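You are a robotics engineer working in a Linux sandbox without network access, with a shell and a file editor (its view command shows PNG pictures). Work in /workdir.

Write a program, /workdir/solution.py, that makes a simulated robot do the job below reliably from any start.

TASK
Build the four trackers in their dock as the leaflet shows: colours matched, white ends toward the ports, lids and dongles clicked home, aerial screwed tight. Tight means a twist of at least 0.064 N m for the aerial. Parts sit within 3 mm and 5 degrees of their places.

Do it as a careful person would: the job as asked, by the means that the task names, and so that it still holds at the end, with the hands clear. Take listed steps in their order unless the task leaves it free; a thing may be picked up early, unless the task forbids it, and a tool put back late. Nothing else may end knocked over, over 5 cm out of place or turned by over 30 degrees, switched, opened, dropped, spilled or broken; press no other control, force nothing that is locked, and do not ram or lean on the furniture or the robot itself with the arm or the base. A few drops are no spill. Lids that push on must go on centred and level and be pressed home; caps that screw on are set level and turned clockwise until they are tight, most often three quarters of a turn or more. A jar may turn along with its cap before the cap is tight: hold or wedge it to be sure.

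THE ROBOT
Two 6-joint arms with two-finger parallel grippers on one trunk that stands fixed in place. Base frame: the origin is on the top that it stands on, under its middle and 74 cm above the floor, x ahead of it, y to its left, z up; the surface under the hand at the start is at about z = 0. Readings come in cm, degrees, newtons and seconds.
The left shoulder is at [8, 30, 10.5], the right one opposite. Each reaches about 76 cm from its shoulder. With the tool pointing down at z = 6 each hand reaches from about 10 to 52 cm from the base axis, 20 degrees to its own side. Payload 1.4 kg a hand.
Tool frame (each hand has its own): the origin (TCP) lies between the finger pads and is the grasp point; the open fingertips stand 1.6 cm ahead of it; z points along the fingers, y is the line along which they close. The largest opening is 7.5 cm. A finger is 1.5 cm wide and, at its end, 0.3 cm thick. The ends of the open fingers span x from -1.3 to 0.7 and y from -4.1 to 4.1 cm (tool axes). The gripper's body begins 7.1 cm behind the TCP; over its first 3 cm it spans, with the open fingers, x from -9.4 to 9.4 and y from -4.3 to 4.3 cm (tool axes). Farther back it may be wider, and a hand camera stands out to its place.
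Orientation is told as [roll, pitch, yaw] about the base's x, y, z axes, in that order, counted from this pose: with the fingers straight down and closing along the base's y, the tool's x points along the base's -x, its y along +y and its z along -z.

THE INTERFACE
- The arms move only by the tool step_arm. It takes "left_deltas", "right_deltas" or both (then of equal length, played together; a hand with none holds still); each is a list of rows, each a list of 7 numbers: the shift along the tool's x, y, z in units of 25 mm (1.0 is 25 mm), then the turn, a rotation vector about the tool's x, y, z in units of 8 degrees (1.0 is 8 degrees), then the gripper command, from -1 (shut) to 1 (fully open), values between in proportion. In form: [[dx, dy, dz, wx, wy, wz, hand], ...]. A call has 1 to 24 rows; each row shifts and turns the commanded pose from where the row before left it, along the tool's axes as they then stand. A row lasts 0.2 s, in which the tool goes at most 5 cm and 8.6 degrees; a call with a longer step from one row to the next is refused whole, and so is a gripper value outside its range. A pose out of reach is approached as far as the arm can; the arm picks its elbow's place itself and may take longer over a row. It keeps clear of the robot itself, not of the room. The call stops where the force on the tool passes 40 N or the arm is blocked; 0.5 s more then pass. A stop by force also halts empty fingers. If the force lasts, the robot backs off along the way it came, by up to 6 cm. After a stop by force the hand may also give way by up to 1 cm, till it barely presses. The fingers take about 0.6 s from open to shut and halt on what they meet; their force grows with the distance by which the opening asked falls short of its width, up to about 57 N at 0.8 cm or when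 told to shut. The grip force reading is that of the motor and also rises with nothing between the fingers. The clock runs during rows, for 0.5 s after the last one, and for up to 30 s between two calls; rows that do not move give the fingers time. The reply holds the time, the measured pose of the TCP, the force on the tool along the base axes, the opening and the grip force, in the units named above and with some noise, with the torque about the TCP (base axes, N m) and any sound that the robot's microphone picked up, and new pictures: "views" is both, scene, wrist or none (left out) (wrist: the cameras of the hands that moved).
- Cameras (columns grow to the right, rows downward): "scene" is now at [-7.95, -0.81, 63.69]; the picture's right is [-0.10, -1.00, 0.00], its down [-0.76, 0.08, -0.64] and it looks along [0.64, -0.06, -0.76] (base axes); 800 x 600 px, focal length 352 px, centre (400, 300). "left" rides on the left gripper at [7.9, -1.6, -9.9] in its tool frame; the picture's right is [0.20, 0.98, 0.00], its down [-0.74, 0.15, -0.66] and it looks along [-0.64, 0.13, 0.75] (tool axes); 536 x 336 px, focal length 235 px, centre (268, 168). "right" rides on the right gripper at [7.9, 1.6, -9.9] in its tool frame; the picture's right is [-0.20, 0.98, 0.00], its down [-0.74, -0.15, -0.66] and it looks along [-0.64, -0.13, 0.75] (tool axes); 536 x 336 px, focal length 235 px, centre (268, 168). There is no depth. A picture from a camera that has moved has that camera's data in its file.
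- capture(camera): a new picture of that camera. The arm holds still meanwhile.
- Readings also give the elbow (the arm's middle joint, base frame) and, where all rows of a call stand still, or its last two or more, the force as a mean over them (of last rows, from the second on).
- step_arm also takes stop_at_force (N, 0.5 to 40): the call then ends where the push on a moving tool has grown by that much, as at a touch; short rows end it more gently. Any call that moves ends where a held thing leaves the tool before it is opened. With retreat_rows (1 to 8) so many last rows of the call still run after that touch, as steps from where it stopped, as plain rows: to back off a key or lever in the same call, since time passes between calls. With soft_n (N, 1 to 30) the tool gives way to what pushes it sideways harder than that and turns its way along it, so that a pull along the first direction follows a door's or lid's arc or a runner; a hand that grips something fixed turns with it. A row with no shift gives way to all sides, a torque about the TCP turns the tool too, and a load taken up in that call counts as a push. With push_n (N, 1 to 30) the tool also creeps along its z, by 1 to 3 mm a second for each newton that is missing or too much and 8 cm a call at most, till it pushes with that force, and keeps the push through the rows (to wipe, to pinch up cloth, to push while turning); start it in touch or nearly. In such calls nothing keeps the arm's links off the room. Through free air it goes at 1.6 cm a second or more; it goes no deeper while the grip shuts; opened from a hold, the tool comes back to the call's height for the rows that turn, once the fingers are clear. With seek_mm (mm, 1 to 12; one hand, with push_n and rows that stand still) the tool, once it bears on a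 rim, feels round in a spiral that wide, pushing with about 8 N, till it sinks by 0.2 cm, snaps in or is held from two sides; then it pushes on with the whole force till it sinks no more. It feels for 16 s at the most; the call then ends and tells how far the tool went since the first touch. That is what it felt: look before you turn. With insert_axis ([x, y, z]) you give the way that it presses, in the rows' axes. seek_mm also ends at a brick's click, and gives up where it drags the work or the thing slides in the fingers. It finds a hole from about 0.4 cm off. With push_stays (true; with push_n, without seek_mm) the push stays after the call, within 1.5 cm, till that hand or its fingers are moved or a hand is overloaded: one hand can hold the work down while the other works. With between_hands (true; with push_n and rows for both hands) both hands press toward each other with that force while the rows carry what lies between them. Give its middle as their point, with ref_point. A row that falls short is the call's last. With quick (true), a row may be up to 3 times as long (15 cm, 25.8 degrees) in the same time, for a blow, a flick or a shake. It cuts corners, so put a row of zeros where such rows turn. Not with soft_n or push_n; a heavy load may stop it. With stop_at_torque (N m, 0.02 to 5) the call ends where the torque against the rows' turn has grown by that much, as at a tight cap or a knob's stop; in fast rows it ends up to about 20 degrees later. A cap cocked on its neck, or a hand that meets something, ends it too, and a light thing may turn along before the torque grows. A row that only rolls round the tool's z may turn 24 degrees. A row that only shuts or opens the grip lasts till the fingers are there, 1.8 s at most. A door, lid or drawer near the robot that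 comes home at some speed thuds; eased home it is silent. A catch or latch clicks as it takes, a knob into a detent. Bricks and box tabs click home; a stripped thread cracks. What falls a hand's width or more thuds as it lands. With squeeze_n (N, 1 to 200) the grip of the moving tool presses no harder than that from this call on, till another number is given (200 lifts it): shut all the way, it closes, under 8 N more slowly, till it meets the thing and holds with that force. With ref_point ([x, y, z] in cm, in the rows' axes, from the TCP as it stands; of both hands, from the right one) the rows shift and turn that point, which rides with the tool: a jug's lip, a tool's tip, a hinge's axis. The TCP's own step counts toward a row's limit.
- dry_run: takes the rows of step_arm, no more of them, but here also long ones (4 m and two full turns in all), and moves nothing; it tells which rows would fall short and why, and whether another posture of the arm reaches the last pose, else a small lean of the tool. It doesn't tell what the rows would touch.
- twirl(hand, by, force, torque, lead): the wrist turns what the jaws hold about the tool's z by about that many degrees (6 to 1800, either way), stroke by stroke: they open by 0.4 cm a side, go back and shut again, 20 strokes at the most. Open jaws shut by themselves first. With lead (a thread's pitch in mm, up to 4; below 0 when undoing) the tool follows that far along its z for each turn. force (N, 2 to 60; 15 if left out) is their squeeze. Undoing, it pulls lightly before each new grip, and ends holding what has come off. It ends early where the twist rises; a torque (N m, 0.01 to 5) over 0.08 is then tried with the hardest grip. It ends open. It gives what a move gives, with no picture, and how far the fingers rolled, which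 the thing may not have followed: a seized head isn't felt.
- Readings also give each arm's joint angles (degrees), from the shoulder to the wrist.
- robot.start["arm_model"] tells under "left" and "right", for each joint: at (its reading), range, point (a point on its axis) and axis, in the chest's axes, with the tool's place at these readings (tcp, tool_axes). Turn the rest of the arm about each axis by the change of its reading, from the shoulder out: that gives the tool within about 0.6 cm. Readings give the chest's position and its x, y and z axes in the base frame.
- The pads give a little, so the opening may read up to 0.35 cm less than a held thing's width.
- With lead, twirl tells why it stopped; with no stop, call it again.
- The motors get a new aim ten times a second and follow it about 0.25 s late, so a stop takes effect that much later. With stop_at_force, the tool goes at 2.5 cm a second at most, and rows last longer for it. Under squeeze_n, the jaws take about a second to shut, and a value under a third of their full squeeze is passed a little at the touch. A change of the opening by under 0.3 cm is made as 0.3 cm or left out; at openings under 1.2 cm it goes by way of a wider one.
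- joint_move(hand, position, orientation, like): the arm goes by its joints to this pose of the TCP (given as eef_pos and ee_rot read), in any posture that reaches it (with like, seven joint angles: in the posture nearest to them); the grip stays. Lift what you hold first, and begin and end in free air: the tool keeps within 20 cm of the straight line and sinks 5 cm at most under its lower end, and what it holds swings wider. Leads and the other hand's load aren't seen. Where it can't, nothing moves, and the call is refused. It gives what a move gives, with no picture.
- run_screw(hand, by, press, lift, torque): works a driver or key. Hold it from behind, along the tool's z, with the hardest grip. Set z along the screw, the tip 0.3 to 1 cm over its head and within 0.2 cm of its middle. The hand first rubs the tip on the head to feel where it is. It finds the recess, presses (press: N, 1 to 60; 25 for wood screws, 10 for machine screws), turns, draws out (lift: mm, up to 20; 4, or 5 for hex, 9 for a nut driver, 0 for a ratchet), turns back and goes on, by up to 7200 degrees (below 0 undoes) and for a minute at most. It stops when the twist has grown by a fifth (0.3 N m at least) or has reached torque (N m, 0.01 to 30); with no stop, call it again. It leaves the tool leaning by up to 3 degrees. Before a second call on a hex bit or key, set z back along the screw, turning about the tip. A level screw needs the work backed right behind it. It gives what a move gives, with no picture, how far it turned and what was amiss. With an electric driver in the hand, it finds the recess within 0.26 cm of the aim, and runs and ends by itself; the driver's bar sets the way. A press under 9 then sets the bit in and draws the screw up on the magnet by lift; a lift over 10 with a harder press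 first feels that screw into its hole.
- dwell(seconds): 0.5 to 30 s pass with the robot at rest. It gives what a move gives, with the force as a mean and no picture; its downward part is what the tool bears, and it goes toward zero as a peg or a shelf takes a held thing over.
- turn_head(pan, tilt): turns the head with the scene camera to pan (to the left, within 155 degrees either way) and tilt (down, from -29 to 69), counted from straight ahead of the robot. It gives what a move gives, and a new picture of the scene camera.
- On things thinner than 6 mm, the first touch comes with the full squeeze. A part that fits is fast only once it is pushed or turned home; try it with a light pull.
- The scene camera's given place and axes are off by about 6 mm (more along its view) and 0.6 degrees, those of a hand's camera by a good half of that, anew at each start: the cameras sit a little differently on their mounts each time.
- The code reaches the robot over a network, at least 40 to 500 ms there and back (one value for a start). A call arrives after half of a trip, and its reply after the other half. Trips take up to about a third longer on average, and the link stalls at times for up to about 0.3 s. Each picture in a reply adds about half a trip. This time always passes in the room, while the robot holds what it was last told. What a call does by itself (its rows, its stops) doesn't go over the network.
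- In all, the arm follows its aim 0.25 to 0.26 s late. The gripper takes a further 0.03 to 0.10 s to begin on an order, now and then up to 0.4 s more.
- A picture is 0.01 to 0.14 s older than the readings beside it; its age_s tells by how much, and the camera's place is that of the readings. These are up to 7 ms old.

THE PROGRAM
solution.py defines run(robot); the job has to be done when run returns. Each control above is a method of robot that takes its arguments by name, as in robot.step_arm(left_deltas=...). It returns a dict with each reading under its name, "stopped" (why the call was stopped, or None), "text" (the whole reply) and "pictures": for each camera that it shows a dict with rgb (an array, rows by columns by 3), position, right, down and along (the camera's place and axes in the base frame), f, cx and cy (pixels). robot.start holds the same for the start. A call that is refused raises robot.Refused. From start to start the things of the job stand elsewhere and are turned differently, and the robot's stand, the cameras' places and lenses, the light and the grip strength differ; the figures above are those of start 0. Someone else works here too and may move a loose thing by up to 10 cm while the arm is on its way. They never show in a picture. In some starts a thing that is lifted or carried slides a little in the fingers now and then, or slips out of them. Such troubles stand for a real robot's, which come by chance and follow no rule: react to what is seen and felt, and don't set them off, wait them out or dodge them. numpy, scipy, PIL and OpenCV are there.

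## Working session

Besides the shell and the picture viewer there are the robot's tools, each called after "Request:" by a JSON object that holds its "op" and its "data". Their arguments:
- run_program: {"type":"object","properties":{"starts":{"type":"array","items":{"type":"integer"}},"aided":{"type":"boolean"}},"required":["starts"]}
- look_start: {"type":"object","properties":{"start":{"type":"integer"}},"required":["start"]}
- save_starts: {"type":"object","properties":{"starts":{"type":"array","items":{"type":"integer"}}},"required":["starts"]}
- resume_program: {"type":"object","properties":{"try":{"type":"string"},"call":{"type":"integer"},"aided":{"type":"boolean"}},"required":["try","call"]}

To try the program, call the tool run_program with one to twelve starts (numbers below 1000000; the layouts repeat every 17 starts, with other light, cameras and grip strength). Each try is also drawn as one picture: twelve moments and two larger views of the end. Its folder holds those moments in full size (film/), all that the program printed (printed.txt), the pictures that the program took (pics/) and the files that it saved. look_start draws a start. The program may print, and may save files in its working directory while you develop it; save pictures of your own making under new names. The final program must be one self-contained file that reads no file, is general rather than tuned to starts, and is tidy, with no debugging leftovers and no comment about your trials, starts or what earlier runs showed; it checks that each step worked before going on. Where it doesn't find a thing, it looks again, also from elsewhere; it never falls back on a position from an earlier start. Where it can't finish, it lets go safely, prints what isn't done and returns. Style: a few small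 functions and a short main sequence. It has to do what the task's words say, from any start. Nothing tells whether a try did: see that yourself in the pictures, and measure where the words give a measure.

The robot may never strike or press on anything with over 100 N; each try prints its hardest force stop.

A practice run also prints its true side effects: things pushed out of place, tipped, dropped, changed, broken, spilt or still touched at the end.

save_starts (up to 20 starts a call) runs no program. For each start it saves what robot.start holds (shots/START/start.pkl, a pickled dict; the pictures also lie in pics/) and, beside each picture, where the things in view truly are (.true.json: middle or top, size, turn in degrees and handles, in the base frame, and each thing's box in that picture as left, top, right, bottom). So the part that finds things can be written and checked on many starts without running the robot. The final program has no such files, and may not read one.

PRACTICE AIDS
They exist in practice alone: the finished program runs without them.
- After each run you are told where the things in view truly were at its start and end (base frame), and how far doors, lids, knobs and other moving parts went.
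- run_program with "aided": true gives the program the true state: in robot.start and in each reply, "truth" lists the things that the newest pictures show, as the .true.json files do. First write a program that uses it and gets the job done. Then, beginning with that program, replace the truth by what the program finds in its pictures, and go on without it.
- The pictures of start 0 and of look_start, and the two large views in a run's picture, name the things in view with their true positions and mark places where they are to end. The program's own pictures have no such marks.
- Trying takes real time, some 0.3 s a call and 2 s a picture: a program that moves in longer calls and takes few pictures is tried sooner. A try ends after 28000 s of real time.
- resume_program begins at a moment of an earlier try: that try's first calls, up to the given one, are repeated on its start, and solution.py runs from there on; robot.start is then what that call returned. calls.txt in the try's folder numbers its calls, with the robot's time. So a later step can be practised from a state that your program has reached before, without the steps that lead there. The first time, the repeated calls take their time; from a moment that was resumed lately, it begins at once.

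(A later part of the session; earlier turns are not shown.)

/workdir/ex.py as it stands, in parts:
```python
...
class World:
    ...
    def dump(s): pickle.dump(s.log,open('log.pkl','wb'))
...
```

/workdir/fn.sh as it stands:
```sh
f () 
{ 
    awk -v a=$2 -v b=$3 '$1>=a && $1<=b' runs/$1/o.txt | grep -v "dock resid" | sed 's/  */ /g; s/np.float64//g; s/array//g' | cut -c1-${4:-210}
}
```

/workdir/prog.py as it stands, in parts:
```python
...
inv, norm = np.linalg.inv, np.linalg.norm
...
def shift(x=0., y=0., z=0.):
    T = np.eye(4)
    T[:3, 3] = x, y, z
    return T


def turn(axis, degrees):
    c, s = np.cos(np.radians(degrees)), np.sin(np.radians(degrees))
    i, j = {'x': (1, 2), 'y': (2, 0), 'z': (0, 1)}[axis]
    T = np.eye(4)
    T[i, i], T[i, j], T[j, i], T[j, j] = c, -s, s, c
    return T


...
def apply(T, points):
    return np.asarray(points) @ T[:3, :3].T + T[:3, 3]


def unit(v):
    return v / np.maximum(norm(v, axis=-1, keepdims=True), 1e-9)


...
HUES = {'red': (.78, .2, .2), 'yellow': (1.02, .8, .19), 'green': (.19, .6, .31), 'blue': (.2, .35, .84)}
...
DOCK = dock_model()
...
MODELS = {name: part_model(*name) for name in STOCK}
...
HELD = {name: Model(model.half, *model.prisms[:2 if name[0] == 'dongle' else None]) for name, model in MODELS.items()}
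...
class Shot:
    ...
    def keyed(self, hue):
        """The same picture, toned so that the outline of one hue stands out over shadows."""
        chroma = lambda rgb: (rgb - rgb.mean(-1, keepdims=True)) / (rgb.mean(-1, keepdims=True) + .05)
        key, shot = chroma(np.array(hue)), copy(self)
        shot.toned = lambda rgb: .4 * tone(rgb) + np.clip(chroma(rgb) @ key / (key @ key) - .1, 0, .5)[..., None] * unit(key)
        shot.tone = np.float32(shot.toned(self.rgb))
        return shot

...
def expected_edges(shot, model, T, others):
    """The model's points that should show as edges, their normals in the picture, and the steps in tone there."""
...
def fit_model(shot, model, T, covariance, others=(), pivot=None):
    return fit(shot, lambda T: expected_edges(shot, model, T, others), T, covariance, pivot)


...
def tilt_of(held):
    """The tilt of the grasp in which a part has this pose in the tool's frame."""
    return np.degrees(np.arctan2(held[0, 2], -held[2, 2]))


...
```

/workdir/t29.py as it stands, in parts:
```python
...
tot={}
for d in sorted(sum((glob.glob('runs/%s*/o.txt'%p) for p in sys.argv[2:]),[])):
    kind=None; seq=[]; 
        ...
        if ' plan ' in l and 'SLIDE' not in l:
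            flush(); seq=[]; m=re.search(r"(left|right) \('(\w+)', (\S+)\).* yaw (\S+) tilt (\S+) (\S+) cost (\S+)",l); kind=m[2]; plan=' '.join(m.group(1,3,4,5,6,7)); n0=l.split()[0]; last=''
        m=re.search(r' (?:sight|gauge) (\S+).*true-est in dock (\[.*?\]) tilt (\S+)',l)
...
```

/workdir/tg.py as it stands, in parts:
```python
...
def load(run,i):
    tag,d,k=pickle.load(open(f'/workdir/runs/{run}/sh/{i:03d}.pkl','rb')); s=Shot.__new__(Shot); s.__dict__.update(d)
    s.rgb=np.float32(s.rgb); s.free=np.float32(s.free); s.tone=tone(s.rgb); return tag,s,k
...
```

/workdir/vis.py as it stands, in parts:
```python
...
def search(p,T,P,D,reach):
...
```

```bash
cd /workdir; export OMP_NUM_THREADS=1; cat > t30.py <<'EOF'
from tg import *
import glob,re
R=[]
for d in sorted(sum((glob.glob('runs/%s*/o.txt'%p) for p in sys.argv[1:]),[])):
    run=d.split('/')[1]; st=None
    for l in open(d):
        l=re.sub(' +',' ',l)
        if ' plan ' in l and 'SLIDE' not in l: st={'g':None} if 'dongle' in l else None
        if not st: continue
        m=re.search(r' (sight|gauge) (\S+).*true-est in dock (\[.*?\]) tilt (\S+)/(\S+) im(\d+)',l)
        if m: st[m[1]]=(eval(m[3]),int(m[6]),float(m[4]),float(m[5])); st.setdefault('first'+m[1],st[m[1]])
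        m=re.search(r'feel_in (\w)\w+ mm (\[.*?\]) deg (\[.*?\])',l)
        if m and 'sight' in st and 'gauge' in st:
            row=[]
            for w in ('gauge','firstsight','sight'):
                tag,s,k=load(run,st[w][1]); X=(inv(k['dock'])@k['tool'])[:3,:3]; x=unit(X[:,0]*[1,1,0]); y=X[:,1]; e=np.array(st[w][0]); row+=[e@x,e@y,e[2]]
            R.append((run,int(l.split()[0]),m[1]=='T',tilt_of(k['held']),*row,st['gauge'][2]-st['gauge'][3],st['sight'][2]))
            st=None
A=np.array([r[2:] for r in R],float); pickle.dump(R,open('v/t30.pkl','wb'))
print('ok tilt | gauge x y z | first sight | last sight | dtilt, tilt')
for name,sel in (('ok',A[:,0]==1),('fail',A[:,0]==0),('tilt<-5',A[:,1]<-5),('-5..5',abs(A[:,1])<=5),('>5',A[:,1]>5)):
    B=A[sel&(A[:,-1]<6)]; print(name,len(B),B.mean(0).round(1)); print('     sd  ',B.std(0).round(1))
for r in R:
    if not r[2]: print(r[0],r[1],np.round(r[3:],1))
EOF
python3 t30.py 052 055 057 059
```

```text
ok tilt | gauge x y z | first sight | last sight | dtilt, tilt
ok 67 [ 1.  -1.7 -1.1  0.1 -0.1 -1.1 -0.  -0.  -1.1  0.   0.1  0.1  0.7]
     sd   [0.  8.  0.7 0.6 0.1 0.8 0.5 0.5 0.7 0.5 0.4 1.  0.7]
fail 27 [ 0.  -5.1 -1.1 -0.  -0.  -1.3 -0.  -0.  -1.3 -0.  -0.2 -0.   0.7]
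     sd   [0.  9.5 0.4 0.6 0.1 0.7 0.5 0.5 2.1 0.5 1.4 1.7 0.6]
tilt<-5 36 [  0.6 -11.5  -1.2   0.1  -0.   -1.6  -0.    0.2  -1.4  -0.    0.2   0.2   0.7]
     sd   [0.5 5.  0.6 0.7 0.1 0.7 0.5 0.6 0.6 0.5 0.5 1.6 0.6]
-5..5 44 [ 0.8  0.4 -1.   0.1 -0.1 -1.1  0.  -0.2 -1.3  0.1 -0.1  0.   0.6]
     sd   [0.4 2.7 0.6 0.5 0.1 0.6 0.4 0.4 1.7 0.5 1.1 1.1 0.6]
>5 14 [ 0.8 10.2 -1.  -0.1  0.  -0.3 -0.2  0.  -0.4 -0.3  0.  -0.4  0.9]
     sd   [0.4 3.4 0.8 0.8 0.1 0.5 0.5 0.5 0.5 0.5 0.4 0.6 1. ]
052_start221 440 [-2.5 -0.8 -0.1 -0.1 -1.6 -0.6 -1.6 -2.   0.2 -0.9 -4.   6. ]
052_start221 483 [12.9 -0.2 -0.2  0.1 -0.   0.4 -0.3 -0.1 -0.5 -0.1 -1.   1. ]
052_start227 388 [-12.3  -1.5   0.   -0.1  -1.3   0.2  -0.3  -1.3  -0.6  -0.1   0.    0. ]
052_start228 298 [-11.3  -1.3  -0.5   0.2  -1.4  -0.4   0.1  -0.8   0.    0.2   0.    1. ]
052_start229 344 [ 2.5 -1.   0.3 -0.1 -1.3  0.2  0.1 -0.9  0.9 -0.  -2.   1. ]
055_start230 353 [-3.2 -0.8  0.3 -0.1 -1.5 -0.3 -0.6 -1.4 -0.2 -0.6 -1.   1. ]
055_start231 275 [-2.  -1.3  0.  -0.2 -0.5 -0.5 -0.3 -0.4 -0.1 -0.3  0.   1. ]
055_start233 418 [-2.4 -1.6  0.7 -0.1 -2.9 -1.  -0.6 -2.5 -1.3 -0.4 11.  11. ]
055_start235 405 [-10.4  -1.4  -0.2  -0.   -1.5  -0.   -0.   -1.4  -0.1   0.2  -1.    1. ]
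055_start235 442 [-14.   -1.4  -0.3  -0.1  -1.2  -0.1   0.   -1.6   0.1  -0.1   1.    1. ]
055_start236 355 [16.7 -0.3 -1.6 -0.1 -0.8 -1.   0.2 -0.9 -0.7  0.1  0.   0. ]
055_start237 340 [-8.6 -0.7 -0.   0.1 -1.3  0.1 -0.2 -1.1 -0.5  0.4 -1.   1. ]
055_start237 403 [-13.2  -1.6  -0.1   0.1  -3.    0.9  -0.2  -1.5  -0.3   0.1  -1.    0. ]
055_start237 471 [-11.7  -0.5  -0.1  -0.1  -0.9   0.7   1.1  -0.4   0.7   2.   -5.    2. ]
057_start238 406 [ 2.9 -1.5 -0.3 -0.1 -0.7 -0.3 -0.  -0.3 -0.1  0.3 -1.   0. ]
057_start239 345 [-4.  -1.4 -0.5 -0.1 -1.1 -0.1 -1.2 -0.7 -0.8  0.7 -1.   7. ]
057_start240 318 [-25.1  -0.8   0.9  -0.1  -1.9   0.6   1.   -1.9  -0.    0.5   0.    1. ]
057_start240 368 [-20.6  -1.7   0.8  -0.   -1.6   0.5  -0.   -1.4   0.5   0.3   4.    0. ]
057_start240 409 [-6.9 -1.7 -1.5 -0.2 -2.   0.2  1.2 -1.3  0.3  0.9 -1.   0. ]
057_start241 387 [10.  -1.1  0.2  0.2  0.3 -0.5 -0.4 -0.3 -1.  -0.7  0.   0. ]
057_start241 638 [-2.3 -0.5  0.3 -0.1 -1.7 -0.7 -0.5 -1.2 -0.7 -0.5  0.   1. ]
057_start241 687 [ 1.9 -1.7 -0.4 -0.2 -0.1  0.7 -0.7 -1.5  0.8 -0.3  0.   0. ]
057_start242 564 [-7.3 -1.2  1.2 -0.  -1.   0.8 -0.5 -1.1  1.  -0.   1.   0. ]
059_start243 477 [ 2.7 -0.8  0.   0.3 -1.1 -0.8  0.5  3.3  0.2 -1.1  3.   2. ]
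059_start243 566 [ -4.1  -0.9  -0.1  -0.2  -1.2   0.   -0.4 -10.7  -0.2  -6.6  -1.    1. ]
059_start243 751 [ 2.7 -0.7 -0.1 -0.1 -1.2 -0.3 -0.3 -1.2  0.1  0.2  1.   1. ]
059_start244 302 [-8.5 -1.2  0.3 -0.1 -2.2 -0.6 -0.5 -2.2 -0.6 -0.5  0.   0. ]
059_start244 403 [-14.3  -1.4   0.1  -0.1  -1.9   0.2  -0.1  -1.6  -0.    0.2   0.    0. ]
059_start246 417 [-4.5 -1.7  0.5 -0.3 -2.3 -0.5  0.3 -2.   0.3  0.5  3.   1. ]
059_start247 422 [-9.2 -1.6 -0.   0.  -1.6 -0.4  0.3 -1.2  0.5 -0.2  1.   1. ]
```

```bash
cd /workdir; export OMP_NUM_THREADS=1; cat > t31.py <<'EOF'
from tg import *
import glob,re
R=[]
for d in sorted(sum((glob.glob('runs/%s*/o.txt'%p) for p in sys.argv[1:]),[])):
    run=d.split('/')[1]; st=None
    for l in open(d):
        l=re.sub(' +',' ',l)
        if ' plan ' in l and 'SLIDE' not in l: st={'kind':re.search(r"\('(\w+)'",l)[1]}
        if not st: continue
        m=re.search(r' (sight|gauge) (\S+).*true-est in dock (\[.*?\]) tilt (\S+)/(\S+) im(\d+)',l)
        if m: st[m[1]]=(eval(m[3]),int(m[6]),float(m[4]),float(m[5]))
        m=re.search(r'feel_in (\w)\w+ mm (\[.*?\]) deg (\[.*?\])',l)
        if m and 'sight' in st:
            tag,s,k=load(run,st['sight'][1]); X=(inv(k['dock'])@k['tool'])[:3,:3]; x=unit(X[:,0]*[1,1,0]); y=X[:,1]; e=np.array(st['sight'][0])
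            P=(inv(k['dock'])@k['tool']@k['held'])[:3,:3]; miss=P@np.array(eval(m[2]))
            R.append((st['kind']+'G'*('gauge' in st),run,m[1]=='T',tilt_of(k['held']),e@x,e@y,e[2],e[0],e[1],miss@x,miss@y,miss[2]))
            st=None
print('ok tilt | err tool x y z | err dock x y | miss tool x y z')
for kind in sorted({r[0] for r in R}):
    A=np.array([r[2:] for r in R if r[0]==kind],float); B=A[A[:,0]==1]; print(kind,len(A),len(B),np.median(B,0).round(1),' sd',B.std(0).round(1)[2:])
EOF
python3 t31.py 052 055 057 059
```

```text
ok tilt | err tool x y z | err dock x y | miss tool x y z
aerial 10 9 [ 1.  -0.2  0.4 -0.5  1.  -0.7 -0.5 -0.7 -0.1  2.4]  sd [1.  0.6 1.  0.9 0.2 0.5 0.6 1.1]
battery 101 98 [ 1.  -0.4  0.3 -0.1  1.7  0.1 -0.1 -0.7 -0.1 -0.4]  sd [0.6 0.5 0.6 0.5 0.6 0.8 0.9 1.3]
dongle 3 2 [ 1.  -7.1 -0.8  0.5  0.2 -0.8  0.2  0.4  0.8  6.5]  sd [0.2 0.1 0.4 0.2 0.4 0.2 0.2 0.2]
dongleG 97 68 [ 1.  -0.4 -1.1  0.1  0.1 -0.1  0.7  1.1  0.2  5.7]  sd [0.7 0.5 0.4 0.6 1.3 1.  0.5 0.7]
lid 100 91 [ 1.  -0.3 -0.3 -0.1  0.7  0.  -0.2  0.6 -0.2  0.2]  sd [0.5 0.5 0.4 0.5 0.6 0.9 0.8 0.7]
shell 102 96 [ 1.  -0.   0.1  0.1  1.1  0.  -0.1 -0.6  0.1 -0.8]  sd [0.5 0.5 0.4 0.4 0.5 0.7 0.6 0.8]
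```

```bash
cd /workdir; export OMP_NUM_THREADS=1; cat > t32.py <<'EOF'
from tg import *
import glob,re
G=[]
for d in sorted(sum((glob.glob('runs/%s*/o.txt'%p) for p in ('055','057','059')),[])):
    run=d.split('/')[1]; touch=False
    for l in open(d):
        m=re.search(r' gauge (\S+).*true-est in dock (\[.*?\]) tilt (\S+)/(\S+) im(\d+)',l)
        if m and touch:
            tag,s,k=load(run,int(m[5])); td=[t for t in k['truth'] if 'dock' in t['name']]; tr=[t for t in k['truth'] if 'dongle' in t['name'] and k['name'][1] in t['name']]
            if td and tr and abs(float(m[3])-float(m[4]))<4:
                c=apply(k['dock']@inv(shift(*td[0]['centre'][:2],2.5)@turn('z',td[0]['yaw'])),tr[0]['centre']); G.append((s,k,c,float(m[3])))
        touch=' touch True' in l or (touch and 'dock resid' in l)
print(len(G))
for dz in map(float,sys.argv[1:]):
    R=[]
    for s,k,c,tl in G:
        m=HELD[k['name']]; oth=[(DOCK,k['dock'])]+[(MODELS[n],k['dock']@T) for n,T in k['fitted']]; s2=s.keyed(HUES[k['name'][1]])
        gs=sorted(k['guesses'],key=lambda g:abs(np.degrees(np.arccos(g[0][2,2].clip(-1,1)))-tl))[:3]
        F=[fit_model(s2,m,shift(z=dz)@T,sp,oth,shift(z=dz)@pv)[:2] for T,sp,pv,h in gs]; T,a=max(F,key=lambda f:f[1]-.02*abs(np.degrees(np.arccos(f[0][2,2].clip(-1,1)))-tl))
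        x=unit(k['tool'][:3,0]*[1,1,0]); R.append((tilt_of(inv(k['tool'])@T),10*(c-T[:3,3])@x,np.degrees(np.arccos(T[2,2].clip(-1,1)))-tl,a,len(expected_edges(s2,m,T,oth)[0]),np.degrees(np.arcsin(T[:3,2]@x))))
    R=np.array(R); print(dz)
    for sel in (R[:,0]<-12,(R[:,0]>=-12)&(R[:,0]<-4),abs(R[:,0])<=4,R[:,0]>4): print('  ',sel.sum(),R[sel].mean(0).round(2),R[sel].std(0).round(2))
EOF
python3 t32.py 0 -.1 -.2; grep -h INSPECT runs/05[579]*/o.txt | python3 -c "
import sys,re,numpy as np
R={}
for l in sys.stdin:
    m=re.search(r\"\('(\w+)'.*agreed (\S+) mm (\[.*?\])\",l)
    if float(m[2])>.6: R.setdefault(m[1],[]).append(eval(m[3]))
for k,v in R.items(): print(k,len(v),np.median(v,0))"
```

```text
81
0.0
   9 [-15.84  -1.47  -0.79   0.95  21.22  -4.74] [3.25 0.57 1.39 0.08 3.68 6.24]
   21 [-7.64 -1.15 -0.69  0.93 21.81 -2.32] [2.12 0.54 1.76 0.09 2.68 4.76]
   35 [ 0.28 -1.05 -0.47  0.94 19.03  1.  ] [2.3  0.6  0.98 0.1  3.23 2.66]
   16 [ 9.31 -0.93  0.13  0.98 20.06  7.1 ] [3.54 0.67 0.35 0.02 2.88 2.75]
-0.1
   10 [-16.73  -0.6   -0.2    0.97  22.3   -5.15] [3.59 0.53 1.59 0.06 4.34 6.6 ]
   22 [-7.92 -0.41 -0.54  0.95 21.59 -3.18] [2.21 0.52 1.45 0.07 2.64 4.66]
   35 [ 0.12 -0.48 -0.46  0.95 19.43  0.6 ] [2.38 0.57 0.93 0.09 3.42 2.66]
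   14 [ 9.7  -0.41 -0.15  0.97 20.64  7.17] [3.19 0.67 0.35 0.04 2.55 2.65]
-0.2
   12 [-17.4    0.28   0.64   0.98  22.08  -5.7 ] [4.15 0.5  2.19 0.04 4.79 6.66]
   23 [-7.91  0.27 -0.28  0.94 21.91 -4.39] [2.26 0.56 1.53 0.08 2.2  4.25]
   32 [-0.18  0.1  -0.4   0.97 19.69  0.31] [2.24 0.6  1.32 0.08 3.59 2.55]
   14 [ 9.24  0.1  -0.59  0.98 19.57  6.71] [3.25 0.64 0.37 0.02 3.79 2.59]
aerial 20 [ 0.9  -0.05  1.1 ]
shell 79 [-0.2  0.2 -0.7]
battery 79 [ 0.   0.1 -0.5]
lid 79 [-0.1  0.  -0.5]
dongle 80 [-0.05 -0.1  -0.5 ]
```

```bash
cd /workdir; . ./fn.sh; f 059_start248 318 350 230 | grep -v "dock not"; echo ...; f 059_start248 417 445 200 | grep -v "dock not"; echo; f 059_start246 172 180 330; f 059_start246 346 378 200 | grep -v "dock not"
```

```text
 322 979 survey 5 dock mm [4.7, -4.0, 0.0] deg [0.0, 0.0, 0.3] ydon:0.82 rdon:0.77 gdon:0.72 rac:0.47 bdon:0.31
 322 979 explore; lacks [('rack', None), ('dongle', 'blue')]
 324 989 notice im115 gone [(('dongle', 'blue'), ([ 7., -47.]))] new []
 324 989 explored 4 ydon:0.82 rdon:0.77 gdon:0.72 rac:0.47
 324 989 explore; lacks [('rack', None), ('dongle', 'blue')]
 325 995 notice im116 gone [] new []
 325 995 explored 4 ydon:0.79 rac:0.74 rdon:0.73 gdon:0.72
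 325 995 explore; lacks [('dongle', 'blue')]
 326 998 notice im117 gone [] new [(('dongle', 'blue'), ([ 7., -47.]), (0.71))]
 326 998 explored 5 bdon:0.71 ydon:0.79 rac:0.74 rdon:0.73 gdon:0.72
 326 998 plan 0.3s right ('dongle', 'blue') [ 7.2 -47.1 0.6] q0.71 yaw 270 tilt -66 0 cost 4.6 [10.5 4.4] 
 327 1001 notice im118 gone [] new []
 327 1001 plan 0.4s right ('dongle', 'blue') [ 8. -47.7 0.6] q0.59 yaw 90 tilt 66 0 cost 4.6 [10.5 4.4] 
 328 1004 notice im119 gone [] new []
 328 1004 plan 0.2s right ('dongle', 'blue') [ 7.6 -47.6 0.6] q0.68 yaw 270 tilt -66 0 cost 4.6 [10.5 4.4] 
 329 1006 notice im120 gone [] new []
 329 1006 plan 0.2s right ('dongle', 'blue') [ 8. -47.6 0.6] q0.60 yaw 90 tilt 66 0 cost 4.6 [10.5 4.4] 
 330 1009 notice im121 gone [] new []
 330 1009 !! approach it is never where it was seen
 330 1009 !! install it is never where it was seen
 330 1009 PRINT Trying again: it is never where it was seen.
 330 1009 recover
 339 1039 FALLEN 5.6s ('dongle', 'blue') merit 0.06 NONE [ 7.54 -36.56 0.67] up [0. 1. 0.] from [-0. 11.] true-est [2.6, -105.4, -0.7] yaw 60/166 tilt 90 im125 im126 im127
 346 1064 survey 5 dock mm [4.3, -3.3, 0.0] deg [0.0, 0.0, 0.1] ydon:0.79 rac:0.79 rdon:0.76 gdon:0.71 bdon:0.69
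 346 1064 === install ('dongle', 'blue') 10.5 real 680s
 346 1064 plan 0.2s right ('dongle', 'blue') [ 7.6 -47.6 0.6] q0.69 yaw 270 tilt -66 0 cost 4.7 [10.5 4.4] 
 347 1072 notice im128 gone [] new []
 347 1072 plan 0.2s right ('dongle', 'blue') [ 7.9 -47.6 0.6] q0.58 yaw 90 tilt 66 0 cost 4.7 [10.5 4.4] 
 348 1075 notice im129 gone [] new []
 348 1075 plan 0.3s right ('dongle', 'blue') [ 7.6 -47.5 0.6] q0.70 yaw 270 tilt -66 -8 cost 4.8 [10.5 4.4] 
 349 1078 notice im130 gone [] new []
 349 1078 plan 0.3s right ('dongle', 'blue') [ 8. -47.6 0.7] q0.59 yaw 90 tilt 66 0 cost 4.9 [10.5 4.4] 
 350 1080 notice im131 gone [] new []
 350 1080 plan 0.3s right ('dongle', 'blue') [ 7.5 -47.5 0.6] q0.75 yaw 270 tilt -66 0 cost 5.0 [10.5 4.4] 
...
 417 1314 notice im168 gone [] new []
 417 1314 !! approach it is never where it was seen
 417 1314 !! install it is never where it was seen
 417 1314 PRINT Trying again: it is never where it was seen.
 417 1314 recover
 425 1337 FALLEN 5.1s ('dongle', 'blue') merit 0.08 NONE [ 6.1 -35.35 0.58] up [0. 1. 0.] from [-2. 12.] true-est [17.0, -117.5, 0.2] yaw 60/-173 tilt 90 im171 im172 im173
 431 1359 survey 5 dock mm [3.5, -2.3, 0.0] deg [0.0, 0.0, -0.2] rac:0.82 ydon:0.79 rdon:0.76 gdon:0.73 bdon:0.56
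 431 1359 === install ('dongle', 'blue') 10.5 real 879s
 431 1359 plan 0.4s right ('dongle', 'blue') [ 8. -47.7 0.6] q0.56 yaw 90 tilt 66 -8 cost 5.5 [10.5 4.4] 
 432 1368 notice im174 gone [] new []
 432 1368 plan 0.4s right ('dongle', 'blue') [ 7.7 -47.7 0.6] q0.66 yaw 270 tilt -66 -8 cost 4.9 [10.5 4.4] 
 433 1371 notice im175 gone [] new []
 433 1371 plan 0.2s right ('dongle', 'blue') [ 8.1 -47.7 0.6] q0.60 yaw 90 tilt 66 -8 cost 9.7 [10.5 4.4] 
 434 1373 notice im176 gone [] new []
 434 1373 plan 0.2s right ('dongle', 'blue') [ 7.7 -47.6 0.6] q0.68 yaw 270 tilt -66 -16 cost 7.7 [10.5 4.4] 
 435 1376 notice im177 gone [] new []
 435 1376 explore; lacks [('dongle', 'blue')]
 436 1380 notice im178 gone [] new []
 436 1380 explored 5 bdon:0.66 rac:0.82 ydon:0.79 rdon:0.76 gdon:0.73
 436 1380 plan 0.3s right ('dongle', 'blue') [ 7.4 -47.2 0.6] q0.66 yaw 270 tilt -66 -8 cost 7.2 [10.5 4.4] 
 437 1386 notice im179 gone [] new []
 437 1386 plan 0.3s right ('dongle', 'blue') [ 8.2 -47.8 0.6] q0.66 yaw 90 tilt 66 0 cost 6.7 [10.5 4.4] 
 438 1389 notice im180 gone [] new []
 438 1389 plan 0.3s right ('dongle', 'blue') [ 7.8 -47.8 0.5] q0.65 yaw 270 tilt -66 -8 cost 6.3 [10.5 4.4] 
 439 1392 notice im181 gone [] new []
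 439 1392 explore; lacks [('dongle', 'blue')]
 440 1396 notice im182 gone [] new []
 440 1396 explored 5 rac:0.82 ydon:0.79 rdon:0.76 gdon:0.73 bdon:0.31

 174 581 INSPECT ('battery', None) ok agreed 0.85 mm [-0.8, -0.8, -1.1] deg [0.3, -0.1, 0.3] TRUE off [-0.6, -0.2, 0.1] yaw 0 tilt 0 im49
 174 581 === install ('battery', None) -3.5 real 343s
 174 581 plan 0.3s right ('battery', None) [ 15.3 -24.4 0.7] q0.89 yaw 180 tilt 16 16 cost 4.5 [-3.5 -2.4] 
 176 590 notice im50 gone [] new []
 177 591 > step_arm None ["right hand out of reach, approached as far as the arm can: row 2 (row 2: the arm would meet the robot's body; short by 0.5 cm and 0.0 degrees)"] {'right': [-0.6, -1.0, 0.8]}
 177 591 anchor: tool off command mm [3.3, 0.2, -19.8] deg [0.3, -0.9, 0.6] lean 16.0
 178 592 !! play the right arm stopped: out of reach
 178 592 !! straddle the right arm stopped: out of reach
 178 592 !! take the right arm stopped: out of reach
 178 592 !! install the right arm stopped: out of reach
 178 592 PRINT Trying again: the right arm stopped: out of reach.
 178 592 recover
 349 1127 survey 4 dock mm [1.5, -0.4, 0.0] deg [0.0, 0.0, -0.1] ydon:0.87 rdon:0.77 rac:0.70 bdon:0.70
 349 1127 explore; lacks [('dongle', 'green')]
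 350 1135 notice im117 gone [] new []
 350 1135 explored 4 rdon:0.77 rac:0.70 bdon:0.70 ydon:0.52
 350 1135 explore; lacks [('dongle', 'yellow'), ('dongle', 'green')]
 351 1137 notice im118 gone [] new [(('dongle', 'green'), ([ 32., -58.]), (0.6))]
 351 1137 explored 5 ydon:0.73 gdon:0.60 rdon:0.77 rac:0.70 bdon:0.70
 351 1137 plan 0.3s right ('dongle', 'green') [ 31.9 -58.3 0.6] q0.60 yaw 270 tilt -78 0 cost 5.3 [3.5 4.4] 
 352 1141 notice im119 gone [] new []
 352 1141 explore; lacks [('dongle', 'green')]
 353 1143 notice im120 gone [(('dongle', 'green'), ([ 32., -58.]))] new []
 353 1143 explored 4 ydon:0.66 rac:0.62 rdon:0.77 bdon:0.70
 359 1162 survey 4 dock mm [1.5, -0.4, 0.0] deg [0.0, 0.0, -0.1] rdon:0.80 bdon:0.68 rac:0.67 ydon:0.66
 359 1162 explore; lacks [('dongle', 'green')]
 360 1170 notice im121 gone [] new []
 360 1170 explored 4 bdon:0.65 rdon:0.80 ydon:0.66 rac:0.40
 360 1170 explore; lacks [('rack', None), ('dongle', 'green')]
 361 1171 notice im122 gone [] new [(('dongle', 'green'), ([ 32., -58.]), (0.57))]
 361 1171 explored 5 rdon:0.84 rac:0.73 bdon:0.70 ydon:0.58 gdon:0.57
 361 1171 plan 0.4s right ('dongle', 'green') [ 31.7 -58.1 0.6] q0.57 yaw 270 tilt -66 0 cost 5.2 [3.5 4.4] 
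 362 1175 notice im123 gone [] new []
 362 1175 !! approach it is never where it was seen
 362 1175 !! install it is never where it was seen
 362 1175 PRINT Trying again: it is never where it was seen.
 362 1175 recover
 370 1200 FALLEN 7.3s ('dongle', 'green') merit 0.69 perched [ 31.79 -57.9 0.99] up [ 0.48 0.87 -0.07] from [0. 0.] true-est [1.1, 3.0, -0.9] yaw -42/-44 tilt 90 im126 im127 im128
 377 1227 survey 5 dock mm [1.4, -0.4, 0.0] deg [0.0, 0.0, -0.0] rdon:0.79 gdon:0.70 rac:0.69 bdon:0.67 ydon:0.58
 377 1227 === install ('dongle', 'green') 3.5 real 758s
 377 1227 plan 0.3s right ('dongle', 'green') [ 31.8 -57.9 1. ] q0.70 yaw 90 tilt 0 0 cost 5.7 ASIDE [29.5 0. ] up [ 0.5 0.9 -0.1]->[0. 1. 0.]
 378 1236 notice im129 gone [] new []
```

```bash
cd /workdir; wc -l src/*.py; cat mk.sh; cat ed.py; cat src/1_geometry.py src/2_things.py
```

```text
   185 src/1_geometry.py
   181 src/2_things.py
   474 src/3_vision.py
   203 src/4_arm.py
   272 src/5_cell.py
   272 src/6_plan.py
   410 src/7_work.py
  1997 total
#!/bin/bash
cd /workdir && cat src/[1-9]_*.py > prog.py
def sub(f,a,b,n=1):
    s=open('/workdir/src/'+f).read(); assert s.count(a)>=1,(f,a); assert n!=1 or s.count(a)==1,(f,a,s.count(a)); open('/workdir/src/'+f,'w').write(s.replace(a,b))
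def between(f,a,b,new):
    s=open('/workdir/src/'+f).read(); i=s.index(a); j=s.index(b,i) if b else len(s); open('/workdir/src/'+f,'w').write(s[:i]+new+s[j:])
G,TH,V,A,C,P,W='1_geometry.py','2_things.py','3_vision.py','4_arm.py','5_cell.py','6_plan.py','7_work.py'
"""Builds the four trackers in their dock, in the leaflet's order: aerial, shells, batteries, lids, dongles.

Lengths are in cm, angles in degrees, forces in N. Poses are 4x4 matrices in the base frame unless said otherwise.
"""
from collections import namedtuple
from copy import copy
from itertools import product

import cv2
import numpy as np
from scipy.spatial.transform import Rotation

inv, norm = np.linalg.inv, np.linalg.norm
rng = np.random.default_rng(0)


class Trouble(Exception):
    """A step did not work as planned."""


# ---------------------------------------------------------------- Poses

def shift(x=0., y=0., z=0.):
    T = np.eye(4)
    T[:3, 3] = x, y, z
    return T


def turn(axis, degrees):
    c, s = np.cos(np.radians(degrees)), np.sin(np.radians(degrees))
    i, j = {'x': (1, 2), 'y': (2, 0), 'z': (0, 1)}[axis]
    T = np.eye(4)
    T[i, i], T[i, j], T[j, i], T[j, j] = c, -s, s, c
    return T


def frame(origin, y, z):
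    """The pose with these y and z axes."""
    T = shift(*origin)
    T[:3, :3] = np.c_[np.cross(y, z), y, z]
    return T


def pose(v):
    """The pose of a shift and a rotation vector (radians)."""
    T = shift(*v[:3])
    T[:3, :3] = cv2.Rodrigues(np.array(v[3:], float))[0]
    return T


def vector(T):
    return np.r_[T[:3, 3], Rotation.from_matrix(T[:3, :3]).as_rotvec()]


def apply(T, points):
    return np.asarray(points) @ T[:3, :3].T + T[:3, 3]


def unit(v):
    return v / np.maximum(norm(v, axis=-1, keepdims=True), 1e-9)


def yaw_of(T):
    return np.degrees(np.arctan2(T[1, 0], T[0, 0]))


def apart(A, B):
    """Distance and angle between two poses."""
    v = vector(inv(A) @ B)
    return norm(v[:3]), np.degrees(norm(v[3:]))


def about(point, R):
    return shift(*point) @ R @ shift(*-np.asarray(point, float))


def grid(*axes):
    return np.array(list(product(*axes)), float)


CORNERS = grid(*[(-1, 1)] * 3)


# ---------------------------------------------------------------- The robot's build

SIDE = {'left': 1, 'right': -1}
UPPER, FORE, BEND = 26.4, np.hypot(24.5, 6), np.degrees(np.arctan2(6, 24.5))
LIMITS = np.array([[-140, -88, BEND + 8, -88, 10, -118], [165, 118, 175, 88, 170, 118]])
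STIFFNESS = np.array([80, 80, 80, 10, 10, 10.])  # N m per radian
FRICTION = np.array([.24, .55, .35, .27, .4, .35])  # how far each joint trails its command
PARK = np.array([0, -25, 76, 65, 90, 0.])
DOWN, TIP, PAD = turn('y', 180), shift(0, 0, 1.55), shift(0, 0, 1.2)
MOUNT = {'left': shift(7.93, -1.655, -9.91) @ turn('x', -10) @ turn('y', -40) @ turn('z', 74.56),
         'right': shift(7.91, 1.655, -9.97) @ turn('x', 10) @ turn('y', -40) @ turn('z', 105.3)}
# A finger's corners in the tool frame, with y counted from its pad.
FINGER = np.array([[.69, .01, 1.547], [.619, .296, 1.481], [.642, .751, -1.172], [.649, 3.061, -6.719],
                   [-.61, -.024, 1.459], [-8.391, .381, -6.885], [.92, .3, -6.7]])


def links(side, q):
    """The frames of the six joints and of the tool."""
    frames = [shift(6, 30 * side, 10.5) @ turn('z', -side * q[0])]
    for offset, axis, angle in (((2, 0, 0), 'y', q[1]), ((0, 0, UPPER), 'y', q[2]), ((-6, 0, 24.5), 'y', q[3]),
                                ((0, 0, 7.4), 'x', side * (90 - q[4])), ((0, 0, 0), 'z', -side * q[5])):
        step = turn(axis, angle)
        step[:3, 3] = offset
        frames.append(frames[-1] @ step)
    return frames + [frames[-1] @ shift(4.4, 0, 16.63)]


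def joints(side, T):
    """The joint angles that give this tool pose; out of reach they break LIMITS."""
    wrist = apply(T, [-4.4, 0, -16.63]) - [6, 30 * side, 10.5]
    swing = np.degrees(np.arctan2(wrist[1], wrist[0]))
    L = turn('z', -swing) @ T
    pitch, lean = np.degrees(np.arctan2(L[0, 2], L[2, 2])) % 360, -np.degrees(np.arcsin(np.clip(L[1, 2], -1, 1)))
    r = np.hypot(*wrist[:2]) - 2 - 7.4 * np.sin(np.radians(pitch))
    z = wrist[2] - 7.4 * np.cos(np.radians(pitch))
    bend = np.arccos(np.clip((r * r + z * z - UPPER ** 2 - FORE ** 2) / (2 * UPPER * FORE), -1, 1))
    shoulder = np.degrees(np.arctan2(r, z) - np.arctan2(FORE * np.sin(bend), UPPER + FORE * np.cos(bend)))
    elbow = np.degrees(bend) + BEND
    roll = yaw_of(turn('x', -lean) @ turn('y', -pitch) @ L)
    return np.array([-side * swing, shoulder, elbow, pitch - shoulder - elbow, 90 - side * lean, -side * roll])


def slack(q):
    """How far a posture is from the joints' limits, and from having the wrist over the base."""
    radius = 2 + np.sin(np.radians(np.cumsum(q[1:4]) - [0, BEND, 0])) @ [UPPER, FORE, 7.4]
    return min((q - LIMITS[0]).min(), (LIMITS[1] - q).min(), 3 * (radius - 4))


def wind_up(side, q, force, point):
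    """How far the soft joints must be commanded beyond q to exert a force at a point."""
    F = links(side, q)
    axes = np.array([-side * F[0][:3, 2], F[1][:3, 1], F[2][:3, 1], F[3][:3, 1], -side * F[4][:3, 0], -side * F[5][:3, 2]])
    levers = (point - np.array([f[:3, 3] for f in F[:6]])) / 100
    return np.degrees((axes * np.cross(levers, force)).sum(1) / STIFFNESS)


def hand_balls(name):
    """Balls (x, y, z, radius, direction in which they open) that stand for a shut hand."""
    balls = []
    for z in (1.45, .7, -.2, -1.2, -2.2, -3.1, -4, -4.9, -5.8, -6.7, -9):
        back, thick = np.interp(-z, [-1.5, 3.1, 4.9], [-.6, -4.9, -8.4]), np.interp(-z, [-1.5, 1.17, 6.7], [.3, .75, 3.06])
        r = np.interp(-z, [-1.5, 7], [.1, .45])
        for x, y, s in product(np.linspace(back + r, .7 - r, 3 + int(-back / 1.4)), np.linspace(r, thick - r, 2 + (z < -3)), (1, -1)):
            balls.append([x, s * y, z, r, s])
    balls += [[*p, .5, 0] for p in grid(np.linspace(-9.4, 1, 7), np.linspace(-4.3, 4.3, 6), [-7.2])]
    balls += [[*p, .5, 0] for p in grid([-9.4, -4.2, 1], [-4.3, 0, 4.3], [-10])]
    camera = apply(MOUNT[name], [0, 0, -1])
    balls += [[*p, 1.2, 0] for p in np.linspace([-2, 0, -11], camera, 7)] + [[*camera, 2.5, 0]]
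    return np.array(balls + [[-4.4, 0, z, 3.8, 0] for z in (-12, -15, -18)])


def block(T, half, radius=0.):
    """An obstacle: a box, grown by a radius."""
    return np.r_[T[:3, :3].ravel(), T[:3, 3], half, radius]


def capsule(a, b, radius):
    a, b = np.array(a, float), np.array(b, float)
    z = unit(b - a)
    return block(frame((a + b) / 2, unit(np.cross(z, [.6, .8, .01])), z), [0, 0, norm(b - a) / 2], radius)


def distances(points, blocks):
    """From each point to each obstacle, as an array of obstacles by points."""
    local = (points - blocks[:, None, 9:12]) @ blocks[:, :9].reshape(-1, 3, 3)
    return norm(np.maximum(abs(local) - blocks[:, None, 12:15], 0), axis=2) - blocks[:, 15:]


def outline(obstacle):
    """Points whose hull holds an obstacle."""
    corners = CORNERS * obstacle[12:15] @ obstacle[:9].reshape(3, 3).T + obstacle[9:12]
    return (corners[:, None] + obstacle[15] * unit(grid(*[(-1, 0, 1)] * 3))).reshape(-1, 3)


FOOT = {name: capsule([6, 30 * side, 0], [6, 30 * side, 10.5], 6.7) for name, side in SIDE.items()}
STAND = [capsule([0, 0, 4], [-16, 0, 58], 4.4), capsule([0, 0, 0], [0, 0, 4], 6.2),
         *(block(shift(6, 30 * side, .4), [3.8, 10.2, .5]) for side in (1, -1))]
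# What the robot itself keeps its hands out of, to within about half a centimetre.
KEEP_OUT = [*STAND[:2], *(capsule([6, 30 * side, 0], [6, 30 * side, 8.9], 6) for side in (1, -1)),
            *(block(shift(6.2, 30 * side, 4.3), [1.2, 8.7, 0], 2.5) for side in (1, -1))]


# ---------------------------------------------------------------- What the things look like

class Prism:
    """An upright prism with rounded corners: 'solid', a 'hole' in those before it, or 'paint' on them."""

    def __init__(self, kind, colour, centre, half, z0, z1, corner=0.):
        self.kind, self.colour = kind, np.array(colour, float)
        steps = np.linspace(0, np.pi / 2, 6 if corner > .35 else 3)
        angles = (np.arange(4)[:, None] * np.pi / 2 + steps).ravel()
        signs = np.repeat([[1, 1], [-1, 1], [-1, -1], [1, -1]], len(steps), 0)
        ring = centre + signs * (np.array(half) - corner) + corner * np.c_[np.cos(angles), np.sin(angles)]
        ring = ring[norm(ring - np.roll(ring, 1, 0), axis=1) > 1e-6]
        after = np.roll(ring, -1, 0)
        out = unit((after - ring)[:, ::-1] * [1, -1])
        self.normals = np.vstack([np.c_[out, np.zeros(len(out))], [0, 0, 1], [0, 0, -1]])
        self.offsets = np.r_[(out * ring).sum(1), z1, -z0]
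        self.lines = [(np.r_[a, z1], np.r_[b, z1]) for a, b in zip(ring, after)]
        if kind != 'paint':
            self.lines += [(np.r_[a, z0], np.r_[b, z0]) for a, b in zip(ring, after)]
            self.lines += [(np.r_[a, z0], np.r_[a, z1]) for a in ring]

    def span(self, eye, rays):
        """Where rays enter and leave the prism."""
        slope = rays @ self.normals.T
        t = (self.offsets - self.normals @ eye) / np.where(abs(slope) < 1e-9, 1e-9, slope)
        return np.where(slope < 0, t, -1e9).max(1), np.where(slope < 0, 1e9, t).min(1)


class Model:
    def __init__(self, half, *prisms):
        self.half, self.prisms = np.array(half), prisms
        samples = []
        for a, b in (line for prism in prisms for line in prism.lines):
            length = norm(b - a)
            n = int(min(length / .22 + .5, 6 + length))
            samples += [(a + (i + .5) / n * (b - a), (b - a) / length) for i in range(n)]
        self.points, self.tangents = np.array(samples).transpose(1, 0, 2)

    def cast(self, T, eye, rays):
        """The depth and the colour that rays meet."""
        eye, rays = apply(inv(T), eye), rays @ T[:3, :3]
        depth, colour = np.full(len(rays), 1e6), np.ones((len(rays), 3))
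        for prism in self.prisms:
            enter, leave = prism.span(eye, rays)
            if prism.kind == 'solid':
                hit = (0 < enter) & (enter < np.minimum(leave, depth))
            else:
                hit = (enter <= depth + 1e-3) & (depth - 1e-3 <= leave)
            depth[hit] = {'solid': enter, 'hole': leave, 'paint': depth}[prism.kind][hit]
            colour[hit] = prism.colour
        return depth, colour


def paint(colour, centre, half, z, corner=0.):
    return Prism('paint', colour, centre, half, z - .01, z, corner)


def rod(colour, radius, z0, z1):
    return Prism('solid', colour, (0, 0), (radius, radius), z0, z1, radius)


# Colours are relative to the table's.
HUES = {'red': (.78, .2, .2), 'yellow': (1.02, .8, .19), 'green': (.19, .6, .31), 'blue': (.2, .35, .84)}
WHITE, GREY, BLACK, WOOD = (1.06, 1.08, 1.14), (.62, .68, .78), (.19, .2, .22), (.78, .57, .35)
BAYS = {'red': -10.5, 'yellow': -3.5, 'green': 3.5, 'blue': 10.5}
DOCK_TOP, BAY_Y, PORT_Y = 2.5, -2.2, 4.4


def dock_model():
    """The dock's origin is the middle of its top."""
    prisms = [Prism('solid', GREY, (0, 0), (14.46, 6.485), -DOCK_TOP, 0, .5)]
    for colour, x in BAYS.items():
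        prisms += [paint(HUES[colour], (x + s * 1.425, PORT_Y), (.37, 1.195), 0) for s in (-1, 1)]
        prisms += [paint(HUES[colour], (x, -5.9), (2.19, .39), 0), paint(WHITE, (x, 1.345), (.815, .267), 0),
                   Prism('hole', BLACK, (x, PORT_Y), (.625, .254), -1, 0), Prism('hole', GREY, (x, BAY_Y), (2.25, 3.04), -.5, 0)]
    return Model((14.46, 6.485, DOCK_TOP), *prisms)


def part_model(kind, colour):
    """A part's origin is the middle of its box; white ends are toward +y, a dongle's plug toward -z."""
    hue = np.array(HUES.get(colour, BLACK))
    if kind == 'shell':
        return Model((2.18, 2.99, .925), Prism('solid', hue, (0, 0), (2.18, 2.99), -.925, .565, .3),
                     Prism('solid', hue, (0, 0), (1.83, 2.66), .565, .925, .2),
                     Prism('hole', hue * .6, (0, -.2), (1.555, 2.07), 0, .925),
                     paint(WHITE, (0, 2.265), (1.225, .3), .925), paint((.12, .29, .18), (0, -.2), (1.19, 1.7), 0))
    if kind == 'battery':
        return Model((1.48, 1.98, .785), Prism('solid', (.26, .27, .3), (0, -.44), (1.48, 1.54), -.785, .785),
                     Prism('solid', WHITE, (0, 1.54), (1.48, .44), -.785, .785),
                     paint((.42, .43, .46), (0, -.4), (1.05, .8), .785))
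    if kind == 'lid':
        return Model((2.18, 2.98, .705), Prism('solid', BLACK, (0, 0), (2.18, 2.98), -.705, .705, .3),
                     Prism('hole', BLACK, (0, 0), (1.9, 2.7), -.705, .4),
                     paint((.33, .35, .41), (0, 0), (1.12, 1.12), .705, 1.12), paint(WHITE, (0, 0), (.33, .33), .705, .33))
    if kind == 'dongle':
        return Model((.89, .59, 2.2), Prism('solid', hue, (0, 0), (.88, .58), -.98, 2.08, .2),
                     Prism('solid', hue, (0, 0), (.76, .46), -1.1, 2.2, .14),
                     Prism('solid', (.62, .64, .68), (0, 0), (.59, .21), -2.2, -1.1))
    if kind == 'aerial':
        return Model((.76, .76, 4.25), rod((.62, .42, .12), .79, -4.25, -3.25), rod(BLACK, .75, -3.25, .35),
                     rod(BLACK, .5, .35, 2.25), rod(BLACK, .44, 2.25, 4.1))
    return Model((4.65, 7.2, .9), Prism('solid', WOOD, (-2.85, 0), (1.8, 7.2), -.9, .9),
                 Prism('solid', WOOD, (1.8, 0), (2.85, 2), -.9, -.4),
                 *(Prism('hole', BLACK, (-2.85, y), (.65, .28), 0, .9) for y in (-5.4, -1.8, 1.8, 5.4)))


DOCK = dock_model()
STOCK = {('rack', None): 1, ('aerial', None): 1, ('lid', None): 4, ('battery', None): 4,
         **{(kind, colour): 1 for kind in ('shell', 'dongle') for colour in HUES}}
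MODELS = {name: part_model(*name) for name in STOCK}
# A held dongle is fitted by its body alone: from behind, its plug just mirrors the table.
HELD = {name: Model(model.half, *model.prisms[:2 if name[0] == 'dongle' else None]) for name, model in MODELS.items()}
AERIAL, SOCKET = ('aerial', None), shift(2.65, 0, 3.95)  # where it stands in the rack
SLIM, PRINTED = ('aerial', 'dongle'), ('battery', 'lid')
Seat = namedtuple('Seat', [
    'y', 'z',  # the part's place in the dock
    'rest', 'rim',  # how far over its place it rests unpressed, and first meets a rim
    'corner',  # the corner of its foot that finds the rim; below zero, from outside
    'grip', 'spare',  # how far over its foot the fingertips go, and how far they open to let go
    'push', 'turns'])  # the least push that clicks it home, and the turns that leave it the same
SEATS = {'aerial': Seat(PORT_Y, 4.25, .28, 1, (0, 0), 2, 2, 0, range(0, 360, 45)),
         'shell': Seat(BAY_Y, .425, 0, .5, (2.18, 2.99), .8, .7, 0, [0]),
         'battery': Seat(BAY_Y - .2, 1.285, 0, .85, (1.48, 1.98), 1, .7, 0, [0]),
         'lid': Seat(BAY_Y, 1.8, .1, .3, (-1.9, -2.7), .5, .7, 22, [0, 180]),
         'dongle': Seat(PORT_Y, 1.3, .55, .9, (.6, .22), 3.5, .35, 16, [0, 180])}
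# The leaflet's board (origin: the middle of its foot; y runs up it): patches of ink and of blank paper.
BOARD = turn('x', 60)
INK = np.vstack([grid(np.linspace(-18.5, .5, 8), [28.5]), grid([-17.5, -15, -12.5, 3, 5, 7, 13, 15, 17], [18.7]),
                 grid([-17.5, -15, -12.5, 3, 5.5, 8, 13, 15.5, 18], [5.9])])
PAPER = np.vstack([grid([5, 9, 13, 17], [28.5]), grid([-17, -13, -7, -3, 3, 7, 13, 17], [1.8, 14.6]),
                   grid([-17, -13, -7, -3, 3, 7, 13, 17], [22.8]), grid([3, 7, 13, 17], [10])])


def place_of(kind, colour):
    """Where a part belongs, in the dock's frame."""
    return shift(BAYS.get(colour, 0), SEATS[kind].y, SEATS[kind].z)


def twins(kind):
    """Turns of a part that a picture hardly tells apart."""
    if kind == 'battery':
        return [about([0, -.44, 0], turn('z', yaw)) for yaw in (0, 90, 180, 270)]
    return [np.eye(4)] + {'dongle': [about([0, 0, .55], DOWN)], 'shell': [turn('z', 180)]}.get(kind, [])


class Thing:
    def __init__(self, name, T, quality=1.):
        self.name, self.kind, self.model, self.T, self.quality = name, name[0], MODELS[name], T, quality
        self.perched = False  # it has fallen on top of something

    def upset(self):
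        """Tells if it has to be turned over before it can be fitted."""
        return self.T[2, 2] < (-.7 if self.kind == 'dongle' else .7)

    def levelled(self):
        """Its pose when set down at the origin on the face that is lowest now."""
        up = self.T[2, :3]
        axis = np.eye(3)[abs(up).argmax()] * np.sign(up[abs(up).argmax()])
        return shift(z=abs(axis) @ self.model.half) @ inv(frame([0, 0, 0], np.roll(axis, 1), axis))

    def overlaps(self, other):
        same_sort = (self.kind == 'rack') == (other.kind == 'rack')
        return same_sort and norm(self.T[:2, 3] - other.T[:2, 3]) < .85 * (self.model.half[0] + other.model.half[0])

    def blocks(self):
        T = self.T
        if self.kind == 'aerial':
            return [block(T @ shift(0, 0, -1.9), [0, 0, 1.9], .78), block(T @ shift(0, 0, 2), [0, 0, 1.8], .46)]
        if self.kind == 'rack':
            return [block(T @ shift(-2.85), [1.8, 7.2, .9]), block(T @ shift(1.8, 0, -.65), [2.85, 2, .25])]
        return [block(T, self.model.half)]


def resting_poses(name):
    """The ways in which a thing may lie on the table, before it is turned about the vertical; the usual one first."""
    half = MODELS[name].half
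    upright, on_side = shift(z=half[2]), shift(z=half[0]) @ turn('y', 90)
    return {'dongle': [shift(z=half[1]) @ turn('x', 90), on_side, upright], 'aerial': [shift(z=.6) @ upright, on_side],
            'rack': [upright]}.get(name[0], [upright, upright @ DOWN, on_side, on_side @ DOWN])
```

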